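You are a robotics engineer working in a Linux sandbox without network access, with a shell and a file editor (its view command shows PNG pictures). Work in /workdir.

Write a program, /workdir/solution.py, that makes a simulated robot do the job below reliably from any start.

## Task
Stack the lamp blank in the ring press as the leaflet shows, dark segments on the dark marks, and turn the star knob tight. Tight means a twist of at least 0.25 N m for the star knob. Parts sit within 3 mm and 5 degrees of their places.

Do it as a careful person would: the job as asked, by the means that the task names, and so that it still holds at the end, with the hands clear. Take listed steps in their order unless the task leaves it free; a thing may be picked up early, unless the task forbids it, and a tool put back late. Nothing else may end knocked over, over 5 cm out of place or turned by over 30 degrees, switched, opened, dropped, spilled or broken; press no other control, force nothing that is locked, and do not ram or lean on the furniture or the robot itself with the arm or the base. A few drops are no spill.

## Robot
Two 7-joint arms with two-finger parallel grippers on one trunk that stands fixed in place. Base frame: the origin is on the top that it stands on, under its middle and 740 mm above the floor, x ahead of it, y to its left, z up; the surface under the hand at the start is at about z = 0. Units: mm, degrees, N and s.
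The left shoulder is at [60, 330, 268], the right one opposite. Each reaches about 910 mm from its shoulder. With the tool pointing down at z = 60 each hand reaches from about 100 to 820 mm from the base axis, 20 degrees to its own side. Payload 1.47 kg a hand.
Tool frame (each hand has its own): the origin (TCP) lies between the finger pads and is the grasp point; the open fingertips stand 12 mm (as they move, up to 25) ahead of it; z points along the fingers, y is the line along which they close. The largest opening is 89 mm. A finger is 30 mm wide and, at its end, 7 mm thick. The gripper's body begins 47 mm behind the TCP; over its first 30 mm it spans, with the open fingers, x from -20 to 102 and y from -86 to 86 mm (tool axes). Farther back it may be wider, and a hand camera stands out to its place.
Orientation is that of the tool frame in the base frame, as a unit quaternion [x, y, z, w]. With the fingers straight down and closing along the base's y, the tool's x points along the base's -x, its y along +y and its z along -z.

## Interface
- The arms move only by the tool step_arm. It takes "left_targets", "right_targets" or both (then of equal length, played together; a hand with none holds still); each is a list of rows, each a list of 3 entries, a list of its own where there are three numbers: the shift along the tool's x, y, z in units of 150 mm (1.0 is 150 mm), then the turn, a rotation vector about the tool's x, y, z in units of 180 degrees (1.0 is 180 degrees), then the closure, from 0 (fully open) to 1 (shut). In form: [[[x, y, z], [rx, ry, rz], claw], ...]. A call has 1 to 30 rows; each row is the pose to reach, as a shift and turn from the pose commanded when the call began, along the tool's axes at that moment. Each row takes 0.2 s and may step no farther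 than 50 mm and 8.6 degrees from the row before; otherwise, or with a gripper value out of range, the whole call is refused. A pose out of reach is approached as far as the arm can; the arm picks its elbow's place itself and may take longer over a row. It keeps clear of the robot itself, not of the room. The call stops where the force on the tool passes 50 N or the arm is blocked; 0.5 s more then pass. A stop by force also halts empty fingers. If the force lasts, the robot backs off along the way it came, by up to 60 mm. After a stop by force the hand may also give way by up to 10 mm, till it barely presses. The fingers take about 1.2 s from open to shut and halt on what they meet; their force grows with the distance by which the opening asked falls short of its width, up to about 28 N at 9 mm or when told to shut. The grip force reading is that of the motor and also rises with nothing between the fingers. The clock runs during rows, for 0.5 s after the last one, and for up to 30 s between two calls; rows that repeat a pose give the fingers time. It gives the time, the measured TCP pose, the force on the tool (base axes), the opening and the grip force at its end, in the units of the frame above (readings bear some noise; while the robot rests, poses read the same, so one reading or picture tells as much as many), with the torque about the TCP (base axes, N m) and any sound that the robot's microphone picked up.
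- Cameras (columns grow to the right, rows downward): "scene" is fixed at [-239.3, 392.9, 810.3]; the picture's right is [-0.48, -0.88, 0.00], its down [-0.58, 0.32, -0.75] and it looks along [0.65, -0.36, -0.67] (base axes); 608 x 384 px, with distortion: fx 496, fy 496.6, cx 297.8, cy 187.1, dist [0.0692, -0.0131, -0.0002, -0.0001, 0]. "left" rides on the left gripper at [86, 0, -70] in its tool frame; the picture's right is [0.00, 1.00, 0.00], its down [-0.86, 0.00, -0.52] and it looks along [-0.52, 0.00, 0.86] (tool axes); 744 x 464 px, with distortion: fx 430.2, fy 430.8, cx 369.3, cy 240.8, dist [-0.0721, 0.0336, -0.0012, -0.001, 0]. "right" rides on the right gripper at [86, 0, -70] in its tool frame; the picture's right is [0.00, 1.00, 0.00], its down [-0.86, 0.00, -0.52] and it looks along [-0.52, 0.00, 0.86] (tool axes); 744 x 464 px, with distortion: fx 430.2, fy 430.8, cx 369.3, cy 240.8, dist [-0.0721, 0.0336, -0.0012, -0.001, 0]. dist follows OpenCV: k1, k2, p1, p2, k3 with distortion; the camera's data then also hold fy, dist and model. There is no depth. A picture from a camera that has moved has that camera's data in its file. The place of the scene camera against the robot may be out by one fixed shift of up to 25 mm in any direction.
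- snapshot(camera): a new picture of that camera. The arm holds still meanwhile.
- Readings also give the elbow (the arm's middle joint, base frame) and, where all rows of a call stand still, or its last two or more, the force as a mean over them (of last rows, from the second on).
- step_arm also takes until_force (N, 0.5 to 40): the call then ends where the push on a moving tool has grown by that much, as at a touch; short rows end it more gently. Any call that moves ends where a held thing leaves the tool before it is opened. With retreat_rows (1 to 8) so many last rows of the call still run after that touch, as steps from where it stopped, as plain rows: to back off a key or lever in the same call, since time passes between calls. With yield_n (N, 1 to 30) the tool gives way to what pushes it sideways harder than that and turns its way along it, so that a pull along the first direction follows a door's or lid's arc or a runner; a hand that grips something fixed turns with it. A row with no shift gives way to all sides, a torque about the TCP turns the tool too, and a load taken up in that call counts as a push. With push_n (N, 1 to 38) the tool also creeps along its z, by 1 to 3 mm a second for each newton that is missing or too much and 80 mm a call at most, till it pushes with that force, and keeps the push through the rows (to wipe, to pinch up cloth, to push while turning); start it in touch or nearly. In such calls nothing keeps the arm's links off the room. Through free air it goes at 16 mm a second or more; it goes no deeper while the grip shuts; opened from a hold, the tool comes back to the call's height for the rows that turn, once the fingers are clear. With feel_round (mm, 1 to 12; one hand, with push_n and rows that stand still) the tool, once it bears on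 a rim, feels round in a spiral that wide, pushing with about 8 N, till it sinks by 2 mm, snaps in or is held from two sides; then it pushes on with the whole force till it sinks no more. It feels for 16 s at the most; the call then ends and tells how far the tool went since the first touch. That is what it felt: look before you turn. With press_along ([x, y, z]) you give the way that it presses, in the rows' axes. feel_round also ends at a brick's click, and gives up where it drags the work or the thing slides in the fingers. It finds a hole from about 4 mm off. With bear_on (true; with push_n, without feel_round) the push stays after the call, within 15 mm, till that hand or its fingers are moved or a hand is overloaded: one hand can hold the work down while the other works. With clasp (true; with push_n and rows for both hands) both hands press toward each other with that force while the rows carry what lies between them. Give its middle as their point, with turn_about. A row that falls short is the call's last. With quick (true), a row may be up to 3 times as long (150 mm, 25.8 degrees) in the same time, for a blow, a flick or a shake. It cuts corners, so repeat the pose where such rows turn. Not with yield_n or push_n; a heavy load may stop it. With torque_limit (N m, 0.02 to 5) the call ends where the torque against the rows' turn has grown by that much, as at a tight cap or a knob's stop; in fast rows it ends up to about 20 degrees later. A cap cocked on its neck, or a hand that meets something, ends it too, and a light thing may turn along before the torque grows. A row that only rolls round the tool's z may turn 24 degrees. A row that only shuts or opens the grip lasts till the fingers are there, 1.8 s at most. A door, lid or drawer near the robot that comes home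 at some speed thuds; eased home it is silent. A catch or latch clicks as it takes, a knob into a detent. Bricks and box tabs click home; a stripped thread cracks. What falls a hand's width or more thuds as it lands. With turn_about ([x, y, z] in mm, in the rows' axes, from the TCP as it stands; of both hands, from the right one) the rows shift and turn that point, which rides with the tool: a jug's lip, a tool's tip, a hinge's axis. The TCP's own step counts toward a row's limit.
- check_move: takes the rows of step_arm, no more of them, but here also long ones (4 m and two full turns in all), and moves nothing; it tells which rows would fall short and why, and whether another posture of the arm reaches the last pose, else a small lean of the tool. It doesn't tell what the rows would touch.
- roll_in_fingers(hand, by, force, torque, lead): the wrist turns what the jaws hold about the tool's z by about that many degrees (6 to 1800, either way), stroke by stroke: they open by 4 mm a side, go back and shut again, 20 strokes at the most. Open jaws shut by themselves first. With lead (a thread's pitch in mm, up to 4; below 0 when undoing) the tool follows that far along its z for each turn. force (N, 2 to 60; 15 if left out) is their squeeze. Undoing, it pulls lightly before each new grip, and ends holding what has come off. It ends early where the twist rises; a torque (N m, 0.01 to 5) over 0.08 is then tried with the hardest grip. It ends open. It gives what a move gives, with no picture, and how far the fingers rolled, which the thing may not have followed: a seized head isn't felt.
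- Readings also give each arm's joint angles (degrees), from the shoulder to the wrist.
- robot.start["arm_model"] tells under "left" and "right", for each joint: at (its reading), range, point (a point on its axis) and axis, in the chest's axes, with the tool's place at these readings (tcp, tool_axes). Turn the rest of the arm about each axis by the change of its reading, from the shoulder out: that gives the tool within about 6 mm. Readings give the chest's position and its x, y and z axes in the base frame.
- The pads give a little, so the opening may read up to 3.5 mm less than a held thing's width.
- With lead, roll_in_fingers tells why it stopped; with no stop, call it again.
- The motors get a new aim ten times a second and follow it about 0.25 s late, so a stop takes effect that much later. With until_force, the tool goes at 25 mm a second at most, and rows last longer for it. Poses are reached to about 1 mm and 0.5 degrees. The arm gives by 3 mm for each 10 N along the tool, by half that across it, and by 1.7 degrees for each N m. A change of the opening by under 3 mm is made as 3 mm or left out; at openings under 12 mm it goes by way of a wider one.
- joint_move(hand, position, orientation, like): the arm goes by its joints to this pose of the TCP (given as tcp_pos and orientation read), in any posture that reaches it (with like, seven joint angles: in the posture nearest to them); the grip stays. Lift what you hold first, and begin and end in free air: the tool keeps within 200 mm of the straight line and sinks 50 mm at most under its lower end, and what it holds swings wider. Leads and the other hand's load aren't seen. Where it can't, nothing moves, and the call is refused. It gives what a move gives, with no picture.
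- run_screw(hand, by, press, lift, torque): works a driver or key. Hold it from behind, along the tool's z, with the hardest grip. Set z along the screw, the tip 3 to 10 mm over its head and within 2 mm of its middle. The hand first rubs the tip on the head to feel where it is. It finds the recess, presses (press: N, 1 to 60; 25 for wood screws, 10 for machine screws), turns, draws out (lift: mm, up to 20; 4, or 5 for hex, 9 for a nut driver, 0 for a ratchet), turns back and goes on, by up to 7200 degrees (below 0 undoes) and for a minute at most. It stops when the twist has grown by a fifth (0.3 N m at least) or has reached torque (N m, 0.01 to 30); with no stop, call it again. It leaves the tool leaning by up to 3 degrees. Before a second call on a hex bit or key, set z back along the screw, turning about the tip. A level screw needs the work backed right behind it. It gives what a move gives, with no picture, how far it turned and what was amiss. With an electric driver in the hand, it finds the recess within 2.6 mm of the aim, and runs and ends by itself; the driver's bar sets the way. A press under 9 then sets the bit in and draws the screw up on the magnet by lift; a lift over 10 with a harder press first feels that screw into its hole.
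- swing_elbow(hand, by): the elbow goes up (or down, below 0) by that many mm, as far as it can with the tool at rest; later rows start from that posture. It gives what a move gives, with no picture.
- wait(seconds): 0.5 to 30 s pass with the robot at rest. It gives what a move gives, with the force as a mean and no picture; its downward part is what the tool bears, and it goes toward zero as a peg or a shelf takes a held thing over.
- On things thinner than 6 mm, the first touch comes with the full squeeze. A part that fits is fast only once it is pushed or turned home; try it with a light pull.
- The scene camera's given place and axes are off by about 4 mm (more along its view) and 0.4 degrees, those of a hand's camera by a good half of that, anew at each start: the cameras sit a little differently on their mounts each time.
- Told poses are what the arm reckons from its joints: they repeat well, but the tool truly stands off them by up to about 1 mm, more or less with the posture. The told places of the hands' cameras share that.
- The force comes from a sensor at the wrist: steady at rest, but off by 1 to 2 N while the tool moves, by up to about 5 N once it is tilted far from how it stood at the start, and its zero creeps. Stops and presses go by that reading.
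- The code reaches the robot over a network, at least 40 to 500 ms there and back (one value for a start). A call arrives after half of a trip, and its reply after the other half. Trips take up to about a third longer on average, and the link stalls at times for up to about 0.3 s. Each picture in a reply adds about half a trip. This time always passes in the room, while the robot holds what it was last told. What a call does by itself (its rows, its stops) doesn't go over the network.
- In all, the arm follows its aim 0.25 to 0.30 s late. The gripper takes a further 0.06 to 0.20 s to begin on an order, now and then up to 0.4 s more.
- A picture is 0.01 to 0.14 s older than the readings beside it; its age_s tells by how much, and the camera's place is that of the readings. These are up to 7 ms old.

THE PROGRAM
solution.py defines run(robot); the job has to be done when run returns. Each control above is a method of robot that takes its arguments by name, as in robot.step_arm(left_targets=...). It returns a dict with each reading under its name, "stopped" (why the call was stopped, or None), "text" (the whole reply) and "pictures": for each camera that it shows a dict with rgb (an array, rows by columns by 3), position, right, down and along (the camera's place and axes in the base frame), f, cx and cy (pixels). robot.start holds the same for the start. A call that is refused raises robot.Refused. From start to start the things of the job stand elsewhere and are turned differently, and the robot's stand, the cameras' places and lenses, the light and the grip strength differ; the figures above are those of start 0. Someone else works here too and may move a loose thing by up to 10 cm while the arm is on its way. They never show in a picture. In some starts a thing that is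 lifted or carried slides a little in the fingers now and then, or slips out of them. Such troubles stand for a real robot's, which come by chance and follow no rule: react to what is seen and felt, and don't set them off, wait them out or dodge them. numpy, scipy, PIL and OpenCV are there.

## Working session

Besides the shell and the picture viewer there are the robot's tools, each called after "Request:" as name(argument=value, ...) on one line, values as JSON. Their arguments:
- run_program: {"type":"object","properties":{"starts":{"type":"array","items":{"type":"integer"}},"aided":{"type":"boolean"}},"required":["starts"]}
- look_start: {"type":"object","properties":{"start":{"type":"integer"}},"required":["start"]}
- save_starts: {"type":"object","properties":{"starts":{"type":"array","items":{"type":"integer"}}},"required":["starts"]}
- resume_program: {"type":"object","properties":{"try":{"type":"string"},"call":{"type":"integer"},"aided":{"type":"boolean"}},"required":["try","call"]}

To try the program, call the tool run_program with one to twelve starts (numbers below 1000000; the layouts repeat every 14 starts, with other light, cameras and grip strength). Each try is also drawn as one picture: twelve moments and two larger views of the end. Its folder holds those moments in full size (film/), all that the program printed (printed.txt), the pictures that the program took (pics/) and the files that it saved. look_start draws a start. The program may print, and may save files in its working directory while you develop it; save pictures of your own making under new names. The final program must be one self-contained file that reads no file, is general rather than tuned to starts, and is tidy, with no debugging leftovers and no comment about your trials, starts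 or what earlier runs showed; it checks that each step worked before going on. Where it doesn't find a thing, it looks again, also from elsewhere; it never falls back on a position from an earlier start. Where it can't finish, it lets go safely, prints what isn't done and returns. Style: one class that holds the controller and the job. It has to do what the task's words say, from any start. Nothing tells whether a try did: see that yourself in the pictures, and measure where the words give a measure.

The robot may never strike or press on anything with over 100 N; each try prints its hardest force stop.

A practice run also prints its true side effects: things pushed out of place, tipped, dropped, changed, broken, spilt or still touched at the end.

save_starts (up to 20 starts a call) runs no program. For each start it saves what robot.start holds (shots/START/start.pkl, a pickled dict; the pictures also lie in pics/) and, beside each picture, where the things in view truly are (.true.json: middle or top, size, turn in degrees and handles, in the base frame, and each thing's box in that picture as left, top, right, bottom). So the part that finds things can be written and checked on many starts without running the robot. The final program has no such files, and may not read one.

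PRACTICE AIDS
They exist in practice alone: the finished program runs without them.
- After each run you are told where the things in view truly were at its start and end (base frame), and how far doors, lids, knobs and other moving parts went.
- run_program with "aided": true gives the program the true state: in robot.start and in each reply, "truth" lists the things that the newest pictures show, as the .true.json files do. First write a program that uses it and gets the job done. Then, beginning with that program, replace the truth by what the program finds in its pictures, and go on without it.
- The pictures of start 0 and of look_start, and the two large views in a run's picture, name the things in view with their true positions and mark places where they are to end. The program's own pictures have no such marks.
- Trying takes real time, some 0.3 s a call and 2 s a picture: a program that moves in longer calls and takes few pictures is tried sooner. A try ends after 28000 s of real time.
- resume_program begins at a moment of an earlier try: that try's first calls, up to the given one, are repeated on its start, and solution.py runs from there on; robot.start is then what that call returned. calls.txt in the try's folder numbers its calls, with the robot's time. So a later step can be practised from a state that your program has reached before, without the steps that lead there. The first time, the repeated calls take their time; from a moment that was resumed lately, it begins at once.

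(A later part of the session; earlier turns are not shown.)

```bash
cd /workdir && ls && wc -l src/*.py
```

```text
__pycache__
all9.sh
build.py
cam.py
carve.py
collect.py
conf.json
dev.py
devlib.py
ds.py
ed.py
ev.py
kin.py
lamp.py
lay.py
lg.sh
lk.py
maps.py
meas.py
ov.py
p1.py
p2.py
p3.py
pics
runs
s1.py
s2.py
s2a.py
s3.py
s4.py
s5.py
shots
solution.py
src
st
start0
t1.py
t10.py
t11.py
t12.py
t13.py
t14.py
t15.py
t16.py
t17.py
t18.py
t19.py
t2.py
t20.py
t21.py
t22.py
t23.py
t24.py
t25.py
t26.py
t3.py
t4.py
t5.py
t6.py
t7.py
t8.py
t9.py
truth.py
   304 src/a_geo.py
   119 src/b_vis.py
   172 src/c_fit.py
   319 src/d_find.py
   237 src/e_plan.py
   346 src/f_job.py
   429 src/g_work.py
  1926 total
```

```bash
cd /workdir && cat src/a_geo.py src/b_vis.py
```

```text
"""Stacks the lamp blank in the ring press and turns the star knob tight.

Lengths are in mm, angles in degrees, forces in N; a pose is a 4 x 4 matrix in the base frame.
"""
from itertools import islice
from types import SimpleNamespace as Record

import cv2
import numpy as np
from scipy.spatial.transform import Rotation

# ---------------------------------------------------------------- the press and the parts

PLATE_HALF, PLATE_TOP, FENCE_TOP, ROD_RADIUS, ROD_TOP = (115.0, 105.0), 18.0, 25.3, 5.0, 160.5
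HUB_APOTHEM, FENCE_INNER, FENCE_OUTER, SLOT_RADIUS = 44.0, 76.0, 88.0, 60.0
TAN_OCTANT = np.tan(np.pi / 8)
HOLE_RADIUS = 5.4

# Colours are ranges of brightness (the table's is 1), of red over green and of green over blue.
DARK_WOOD, PALE_WOOD = ((0.08, 1.25), (0.065, 0.24), (0.02, 0.28)), ((0.7, 2.6), (-0.01, 0.1), (0.05, 0.26))
KINDS = {
    'dark segment': Record(width=30.0, height=26.0, colour=DARK_WOOD),
    'pale segment': Record(width=30.0, height=26.0, colour=PALE_WOOD),
    'shoulder disc': Record(width=53.0, height=36.0, colour=((0.1, 1.4), (0.13, 0.33), (0.09, 0.36))),
    'large ring': Record(width=58.0, height=20.0, colour=PALE_WOOD),
    'middle ring': Record(width=50.0, height=20.0, colour=((0.2, 1.4), (0.21, 0.5), (0.0, 0.22))),
    'small ring': Record(width=42.0, height=20.0, colour=DARK_WOOD),
    'washer': Record(width=36.0, height=9.0, colour=((0.3, 3.0), (-0.08, 0.08), (-0.08, 0.15))),
    'star knob': Record(width=56.0, height=30.0, colour=((0.0, 1.2), (-0.06, 0.1), (-0.06, 0.14))),
}
ORDER = ['dark segment'] * 4 + ['pale segment'] * 4 + list(KINDS)[2:]
WOODEN = list(KINDS)[:6]
DISC_RADIUS, DISC_PLATE = 78.0, 16.0
KNOB_TIP, KNOB_VALLEY, KNOB_HUB, KNOB_NECK = 27.5, 19.0, 11.0, 15.0
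THREAD_PITCH = 1.5
CARD_WIDTH, CARD_FACE, CARD_FOOT, CARD_FOLD = 420.0, 290.0, 193.0, 60.0

# ---------------------------------------------------------------- the robot

HANDS = ('left', 'right')
SHOULDER = {'left': np.array([60.0, 330.0, 268.0]), 'right': np.array([60.0, -330.0, 268.0])}
JOINT_SIGN = {'left': np.array([-1, 1, -1, 1, -1, 1, -1.0]), 'right': np.ones(7)}
JOINT_RANGE = np.array([[-175, 175], [-116, 118], [-175, 175], [-3, 181], [-175, 175], [-95, 178], [-175, 175.0]])
UPPER_ARM, FOREARM, HAND = np.array([52.5, 0, 293]), np.array([-77.5, 0, 342.5]), np.array([-76, 0, 246.8])
FULL_OPENING = 89.0
CAMERA_PLACE, CAMERA_AXIS = np.array([85.7, 0, -70.3]), np.array([-0.52, 0, 0.854])

# Balls that cover the left arm: link, centre in the link's axes, radius. The right arm is its mirror image.
ARM_BALLS = np.array([
    (0, 0, 0, -215, 58), (0, 0, 0, -150, 55), (0, 0, 0, -80, 55), (0, 0, 0, 0, 56), (0, 0, -45, 0, 54),
    (1, 0, -82, 0, 60), (1, 0, -84, 55, 54), (1, 0, -82, 105, 54), (1, 0, -45, 105, 52), (1, 0, 0, 105, 56),
    (1, 0, 0, 165, 50), (2, -52, 0, -85, 48), (2, -42, -5, -42, 50), (2, 0, 0, 0, 50), (3, 0, 62, 0, 54),
    (3, -40, 68, 45, 46), (3, -77, 60, 92, 52), (3, -77, 0, 95, 50), (3, -77, 0, 150, 46), (4, 0, 0, -150, 46),
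    (4, 0, 25, -100, 42), (4, 0, 50, -52, 38), (4, 0, 48, 0, 44), (5, 0, 0, 0, 44), (5, -40, 0, 5, 48),
    (5, -76, 0, 0, 50), (5, -76, 0, 50, 44), (5, -76, 0, 90, 42)], float)
BALL_LINK = ARM_BALLS[:, 0].astype(int)


# ---------------------------------------------------------------- geometry

def turn(axis, angle):
    """Rotation matrices about axis 0, 1 or 2 for any array of angles."""
    angle = np.radians(angle)
    i, j = (axis + 1) % 3, (axis + 2) % 3
    out = np.zeros(np.shape(angle) + (3, 3))
    out[..., axis, axis] = 1
    out[..., i, i] = out[..., j, j] = np.cos(angle)
    out[..., j, i] = np.sin(angle)
    out[..., i, j] = -out[..., j, i]
    return out


def wrap(angle, period=360.0):
    return (angle + period / 2) % period - period / 2


def norm(vectors):
    return np.sqrt((np.asarray(vectors) ** 2).sum(-1))


def pose(place=(0, 0, 0), axes=np.eye(3)):
    out = np.eye(4)
    out[:3, :3], out[:3, 3] = axes, place
    return out


def flat_pose(x, y, yaw=0.0, z=0.0):
    return pose((x, y, z), turn(2, yaw))


def twist_pose(six):
    return pose(six[:3], Rotation.from_rotvec(six[3:], degrees=True).as_matrix())


def levelled(frame):
    return flat_pose(*frame[:2, 3], yaw_of(frame), frame[2, 3])


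def inverse(frame):
    return pose(-frame[:3, 3] @ frame[:3, :3], frame[:3, :3].T)


def carry(frame, points):
    return np.asarray(points, float) @ frame[:3, :3].T + frame[:3, 3]


def shifted(frame, by):
    return pose(frame[:3, 3] + by, frame[:3, :3])


def raised(frame, by):
    return shifted(frame, (0, 0, by))


def yaw_of(frame):
    return np.degrees(np.arctan2(frame[1, 0], frame[0, 0]))


def tilt_of(frame):
    return np.degrees(np.arccos(np.clip(frame[2, 2], -1, 1)))


def turn_between(one, other):
    return np.degrees(np.arccos(np.clip(((one[:3, :3] * other[:3, :3]).sum() - 1) / 2, -1, 1)))


def moved_by(one, other):
    """How far a part's rim moves from one pose to another."""
    corners = box_corners((-20, -20, 0), (20, 20, 25))
    return norm(carry(one, corners) - carry(other, corners)).max()


def apart(one, other):
    """Distance of two poses as seen from above."""
    return norm(one[:2, 3] - other[:2, 3])


def tool_axes(yaw, lean=0.0):
    """Fingers down; a positive lean tips the hand toward yaw, which brings its camera over the fingertips."""
    return turn(2, yaw) @ np.diag([-1.0, 1.0, -1.0]) @ turn(1, lean)


def circle(radius, count=24):
    angle = np.arange(count) * 2 * np.pi / count
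    return np.stack([np.cos(angle), np.sin(angle)], 1) * np.reshape(radius, (-1, 1))


def oblong(half_x, half_y):
    return np.array([(-1, -1), (1, -1), (1, 1), (-1, 1.0)]) * (half_x, half_y)


def octagon(apothem):
    return circle(apothem / np.cos(np.pi / 8), 8) @ turn(2, 22.5)[:2, :2].T


def trapezium(inner, outer, inset=0.0):
    near, far = inner * TAN_OCTANT - inset, outer * TAN_OCTANT - inset
    return np.array([(inner, -near), (outer, -far), (outer, far), (inner, near)])


def at_height(outline, z):
    return np.c_[outline, np.full(len(outline), z)]


def prisms(kind):
    """A part's shape from its foot up, as (outline, bottom, top). A segment's x points away from the rod."""
    size = KINDS[kind]
    if 'segment' in kind:
        return [(trapezium(45, 75) - (SLOT_RADIUS, 0), 0, size.height)]
    if kind == 'shoulder disc':
        return [(circle(DISC_RADIUS, 48), 0, DISC_PLATE), (circle(size.width / 2, 36), DISC_PLATE, size.height)]
    if kind == 'star knob':
        lobes = np.tile([KNOB_TIP, KNOB_TIP - 1.2, KNOB_VALLEY + 1, KNOB_VALLEY, KNOB_VALLEY + 1, KNOB_TIP - 1.2], 6)
        return [(circle(KNOB_HUB), 0, KNOB_NECK), (circle(lobes, 36), KNOB_NECK, size.height)]
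    return [(circle(size.width / 2, 36), 0, size.height)]


def box_corners(low, high):
    return np.array([(x, y, z) for x in (low[0], high[0]) for y in (low[1], high[1]) for z in (low[2], high[2])], float)


# ---------------------------------------------------------------- kinematics

def link_frames(hand, joints):
    """Origins and axes of the seven links; the last is the tool frame."""
    angles = np.asarray(joints, float) * JOINT_SIGN[hand] + (0, 0, 0, 0, 0, 0, 180)
    axes = [turn(2, angles[..., 0])]
    for k in range(1, 7):
        axes.append(axes[-1] @ turn(2 - k % 2, angles[..., k]))
    shoulder = SHOULDER[hand] + 0 * angles[..., :3]
    elbow = shoulder + axes[2] @ UPPER_ARM
    wrist = elbow + axes[3] @ FOREARM
    tcp = wrist + axes[5] @ HAND
    return np.stack([shoulder, shoulder, elbow, elbow, wrist, wrist, tcp], -2), np.stack(axes, -3)


def tool_pose(hand, joints):
    origins, axes = link_frames(hand, joints)
    return pose(origins[6], axes[6])


def postures(hand, tool, rolls=np.arange(-168, 169, 3.0), margin=6.0):
    """All sets of joint angles that reach a tool pose, for the given values of the last joint."""
    t7 = rolls * JOINT_SIGN[hand][6]
    r6 = tool[:3, :3] @ turn(2, -t7 - 180)
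    back = np.einsum('nij,ni->nj', r6, SHOULDER[hand] - tool[:3, 3] + r6 @ HAND)
    upper, fore = norm(UPPER_ARM), norm(FOREARM)
    cosine = (norm(back) ** 2 - upper ** 2 - fore ** 2) / (2 * upper * fore)
    t7, r6, back, cosine = (a[np.abs(cosine) < 1] for a in (t7, r6, back, cosine))
    t4 = np.degrees(np.arccos(cosine) + np.arctan2(UPPER_ARM[0], UPPER_ARM[2]) - np.arctan2(FOREARM[0], FOREARM[2]))
    chord = -(FOREARM + turn(1, -t4) @ UPPER_ARM)
    cosine = chord[:, 2] / np.hypot(back[:, 0], back[:, 2])
    t7, r6, back, t4, chord, cosine = (np.concatenate([a[np.abs(cosine) < 1]] * 2)
                                       for a in (t7, r6, back, t4, chord, cosine))
    t6 = np.degrees(np.arccos(cosine) * np.repeat([1, -1], len(t7) // 2) - np.arctan2(back[:, 0], back[:, 2]))
    t6 = wrap(t6 - 40) + 40
    back = np.einsum('nij,nj->ni', turn(1, t6), back)
    t5 = wrap(np.degrees(np.arctan2(0, chord[:, 0]) - np.arctan2(back[:, 1], back[:, 0])))
    r3 = r6 @ turn(1, -t6) @ turn(2, -t5) @ turn(1, -t4)
    t1 = np.degrees(np.arctan2(r3[:, 1, 2], r3[:, 0, 2]))
    t2 = np.degrees(np.arccos(np.clip(r3[:, 2, 2], -1, 1)))
    t3 = np.degrees(np.arctan2(r3[:, 2, 1], -r3[:, 2, 0]))
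    joints = np.vstack([np.c_[t1, t2, t3, t4, t5, t6, t7],
                        np.c_[wrap(t1 + 180), -t2, wrap(t3 + 180), t4, t5, t6, t7]]) * JOINT_SIGN[hand]
    return joints[((joints > JOINT_RANGE[:, 0] + margin) & (joints < JOINT_RANGE[:, 1] - margin)).all(1)]


def fingertip(opening):
    """How far the fingertips stand ahead of the TCP."""
    return -30 + np.sqrt(55 ** 2 - (opening / 2 - 9) ** 2)


def finger_boxes(opening):
    """The two fingers and their linkages as boxes (low corner, high corner) in tool axes."""
    tip, inner = fingertip(opening), opening / 2
    boxes = []
    for half, near, far, back, front in ((15, 0, 7, 11, 0), (15, 0, 14, 41, 11), (9, 2, 28, 56, 38), (8, 8, 42, 68, 52),
                                         (8, 16, 55 - 0.13 * opening, 86, 66)):
        for side in (1, -1):
            low, high = sorted((side * (inner + near), side * (inner + far)))
            boxes.append(((-half, low, tip - back), (half, high, tip - front)))
    return boxes


BODY_BOXES = [((-20, -52, -80), (27, 52, -47)), ((-56, -30, -120), (-20, 30, -80)), ((-32, -50, -150), (36, 50, -80)),
              ((72, -14, -98), (106, 14, -68)), ((36, -12, -128), (76, 12, -92))]


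def arm_balls(hand, joints):
    origins, axes = link_frames(hand, joints)
    local = ARM_BALLS[:, 1:4] * (1, 1 if hand == 'left' else -1, 1)
    return origins[..., BALL_LINK, :] + np.einsum('...nij,nj->...ni', axes[..., BALL_LINK, :, :], local)


# ---------------------------------------------------------------- obstacles

def solid(frame, half, radius=0.0, skin=0.0):
    """A box whose upright edges are rounded; with no width, a cylinder of that radius. A skin adds to it all round."""
    return Record(frame=frame, half=np.array(half, float), radius=radius, skin=skin)


def post(x, y, radius, top, bottom=0.0, skin=0.0):
    return solid(flat_pose(x, y, z=(top + bottom) / 2), (0, 0, (top - bottom) / 2), radius, skin)


def gap_to(body, points):
    """Signed distance of points from a solid."""
    beyond = np.abs((points - body.frame[:3, 3]) @ body.frame[:3, :3]) - body.half
    x, y, z = beyond[..., 0], beyond[..., 1], beyond[..., 2]
    side = np.hypot(np.maximum(x, 0), np.maximum(y, 0)) + np.minimum(np.maximum(x, y), 0) - body.radius
    return np.hypot(np.maximum(side, 0), np.maximum(z, 0)) + np.minimum(np.maximum(side, z), 0) - body.skin


def solid_corners(body):
    rim = np.vstack([circle(body.radius, 12) + body.half[:2] * (i, j) for i in (1, -1) for j in (1, -1)])
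    return carry(body.frame, np.vstack([at_height(rim, body.half[2]), at_height(rim, -body.half[2])]))


def part_solids(kind, frame):
    if 'segment' in kind:
        return [solid(frame @ pose((0, 0, 13)), (15, 31, 13))]
    return [solid(frame @ pose((0, 0, (top + bottom) / 2)), (0, 0, (top - bottom) / 2), norm(outline).max())
            for outline, bottom, top in prisms(kind)]


def press_solids(frame):
    x, y = frame[:2, 3]
    return [solid(raised(frame, PLATE_TOP / 2), (*PLATE_HALF, PLATE_TOP / 2)),
            post(x, y, FENCE_OUTER + 7, FENCE_TOP), post(x, y, ROD_RADIUS, ROD_TOP)]


def card_solids(frame):
    """The leaflet: a foot along its -x from the fold, which is its y axis, and a face that leans over the foot."""
    face = frame @ pose((0, 0, 7), turn(1, CARD_FOLD))
    return [solid(face @ pose((-CARD_FACE / 2, 0, 0)), (CARD_FACE / 2, CARD_WIDTH / 2, 3)),
            solid(frame @ pose((-CARD_FOOT / 2, 0, 1)), (CARD_FOOT / 2, CARD_WIDTH / 2, 2))]


TRUNK = [post(0, 0, 46, 48), solid(pose((-10, 0, 78)), (82, 31, 34)),
         solid(pose((-77.5, 0, 410), turn(1, -14.5)), (0, 0, 335), 23), solid(pose((-170, 0, 800)), (80, 80, 80))]
PEDESTALS = {hand: [post(*SHOULDER[hand][:2], 65, 14), post(*SHOULDER[hand][:2], 49, 210),
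                    solid(flat_pose(*SHOULDER[hand][:2] - (70, 0), z=35), (30, 25, 25))] for hand in HANDS}
# The robot keeps its hands 20 mm off a hull round each pedestal.
HULLS = [post(*SHOULDER[hand][:2], radius, top, skin=14.8) for hand in HANDS for radius, top in ((61, 77), (49.5, 210))]


# ---------------------------------------------------------------- pictures

def make_view(picture, hand, tool):
    """A hand camera's picture with the camera's lens and its told pose, tied to the pose of the tool."""
    left, _, right = np.linalg.svd(np.array([picture['right'], picture['down'], picture['along']], float).T)
    told = pose(carry(tool, CAMERA_PLACE), left @ right)
    rgb = cv2.GaussianBlur(picture['rgb'].astype(np.float32), (0, 0), 0.7)
    return Record(hand=hand, tool=tool, told=told, frame=told, rgb=rgb, clear=np.ones(rgb.shape[:2], np.uint8),
                  lens=np.array([picture['f'], picture['fy']]), centre=np.array([picture['cx'], picture['cy']]),
                  dist=np.array(picture['dist'], float))


def project(view, points):
    """Pixels of points; what is behind the camera or far off its axis lands far outside the picture."""
    local = (np.asarray(points, float) - view.frame[:3, 3]) @ view.frame[:3, :3]
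    depth = np.maximum(local[..., 2], 1e-3)
    x, y = local[..., 0] / depth, local[..., 1] / depth
    squared = x * x + y * y
    k1, k2, p1, p2 = view.dist[:4]
    capped = np.minimum(squared, 1.5)
    gain = 1 + k1 * capped + k2 * capped ** 2
    bent = np.stack([x * gain + (2 * p1 * x * y + p2 * (squared + 2 * x * x)) * (squared < 1.5),
                     y * gain + (p1 * (squared + 2 * y * y) + 2 * p2 * x * y) * (squared < 1.5)], -1)
    return np.clip(bent * view.lens + view.centre, -2e4, 2e4)


def on_level(view, pixels, z):
    """Where the rays of pixels meet the level z."""
    matrix = np.array([[view.lens[0], 0, view.centre[0]], [0, view.lens[1], view.centre[1]], [0, 0, 1]])
    flat = cv2.undistortPoints(np.asarray(pixels, float).reshape(-1, 1, 2), matrix, view.dist).reshape(-1, 2)
    rays = at_height(flat, 1.0) @ view.frame[:3, :3].T
    return view.frame[:3, 3] + rays * (z - view.frame[2, 3]) / np.minimum(rays[:, 2:], -1e-3)


def sample(image, pixels):
    """Image values at pixels of shape (..., 2), zero outside."""
    grid = np.asarray(pixels, np.float32)
    grid = grid.reshape(-1, grid.shape[-2], 2)
    return cv2.remap(image, grid[..., 0], grid[..., 1], cv2.INTER_LINEAR).reshape(np.shape(pixels)[:-1] + image.shape[2:])


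def level_grid(frame, half, step, z):
    """A square of points round a flat pose; columns run along its x and rows along its y."""
    line = np.arange(-round(half / step), round(half / step) + 1) * step
    x, y = np.meshgrid(line, line)
    return carry(frame, np.stack([x, y, np.full_like(x, z - frame[2, 3])], -1))


def blank_out(view, mask, corners, rim=0):
    """Clears the outline of a convex body from a mask."""
    corners = corners[(corners - view.frame[:3, 3]) @ view.frame[:3, 2] > 10]
    if len(corners) > 2:
        hull = cv2.convexHull(project(view, corners).astype(np.int32))
        cv2.fillConvexPoly(mask, hull, 0)
        if rim:
            cv2.polylines(mask, [hull], True, 0, 2 * rim)


def mask_without(view, bodies, rim=2):
    mask = view.clear.copy()
    for body in bodies:
        for piece in split_lengthwise(body):
            blank_out(view, mask, solid_corners(piece), rim)
    return mask


def split_lengthwise(body):
    """Cuts a long solid into pieces, so that those behind a camera can be left out."""
    axis = int(np.argmax(body.half))
    count, along = int(np.ceil(max(body.half[axis], 1) / 60)), np.eye(3)[axis]
    half = body.half * (1 - along * (1 - 1 / count))
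    return [solid(body.frame @ pose(along * half * (2 * k + 1 - count)), half, body.radius) for k in range(count)]


def hide_robot(view, joints, tools, openings):
    """Takes the arms, the grippers and the trunk out of a view's mask."""
    ball = np.vstack([at_height(circle(np.cos(a), 10), np.sin(a)) for a in np.radians([-70, -35, 0, 35, 70])])
    view.clear = mask_without(view, TRUNK + PEDESTALS['left'] + PEDESTALS['right'], 4)
    for hand in HANDS:
        own = hand == view.hand
        for centre, radius, link in zip(arm_balls(hand, joints[hand]), ARM_BALLS[:, 4], BALL_LINK):
            if not (own and link == 5):
                blank_out(view, view.clear, centre + ball * (radius + 4))
        for box in finger_boxes(openings[hand]) + ([] if own else BODY_BOXES):
            blank_out(view, view.clear, carry(tools[hand], box_corners(*box)), 4)
    view.clear[[0, 1, -2, -1]] = view.clear[:, [0, 1, -2, -1]] = 0


def table_grey(views):
    """The commonest colour in a camera's pictures, which is the table's."""
    colours = np.log(np.vstack([view.rgb[::6, ::6][view.clear[::6, ::6] > 0] for view in views]) + 1)
    spread = np.c_[colours[:, 0] - colours[:, 1], colours[:, 2] - colours[:, 1], colours[:, 1] / 6] / 0.03
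    seeds = spread[::len(spread) // 150]
    middle = seeds[np.argmax([(norm(spread - seed) < 1).sum() for seed in seeds])]
    for _ in range(5):
        near = norm(spread - middle) < 1.5
        middle = spread[near].mean(0)
    return np.exp(colours[near].mean(0)).astype(np.float32)


def tones(rgb):
    """Brightness and warmth (red over blue) of balanced colours."""
    return rgb.mean(-1), (rgb[..., 0] - rgb[..., 2]) / (rgb[..., 0] + rgb[..., 2] + 0.08)


def ramp(values, low, high):
    return np.clip((values - low) / (high - low), 0, 1)


def mosaic(views, images, masks, points):
    """The mean of the views' images at points, and the number of views that show each."""
    total = count = 0
    for view, image, mask in zip(views, images, masks):
        pixels = project(view, points)
        seen = sample(mask, pixels).astype(np.float32)
        total, count = total + (sample(image, pixels).T * seen.T).T, count + seen
    return (total.T / np.maximum(count, 1).T).T, count
```

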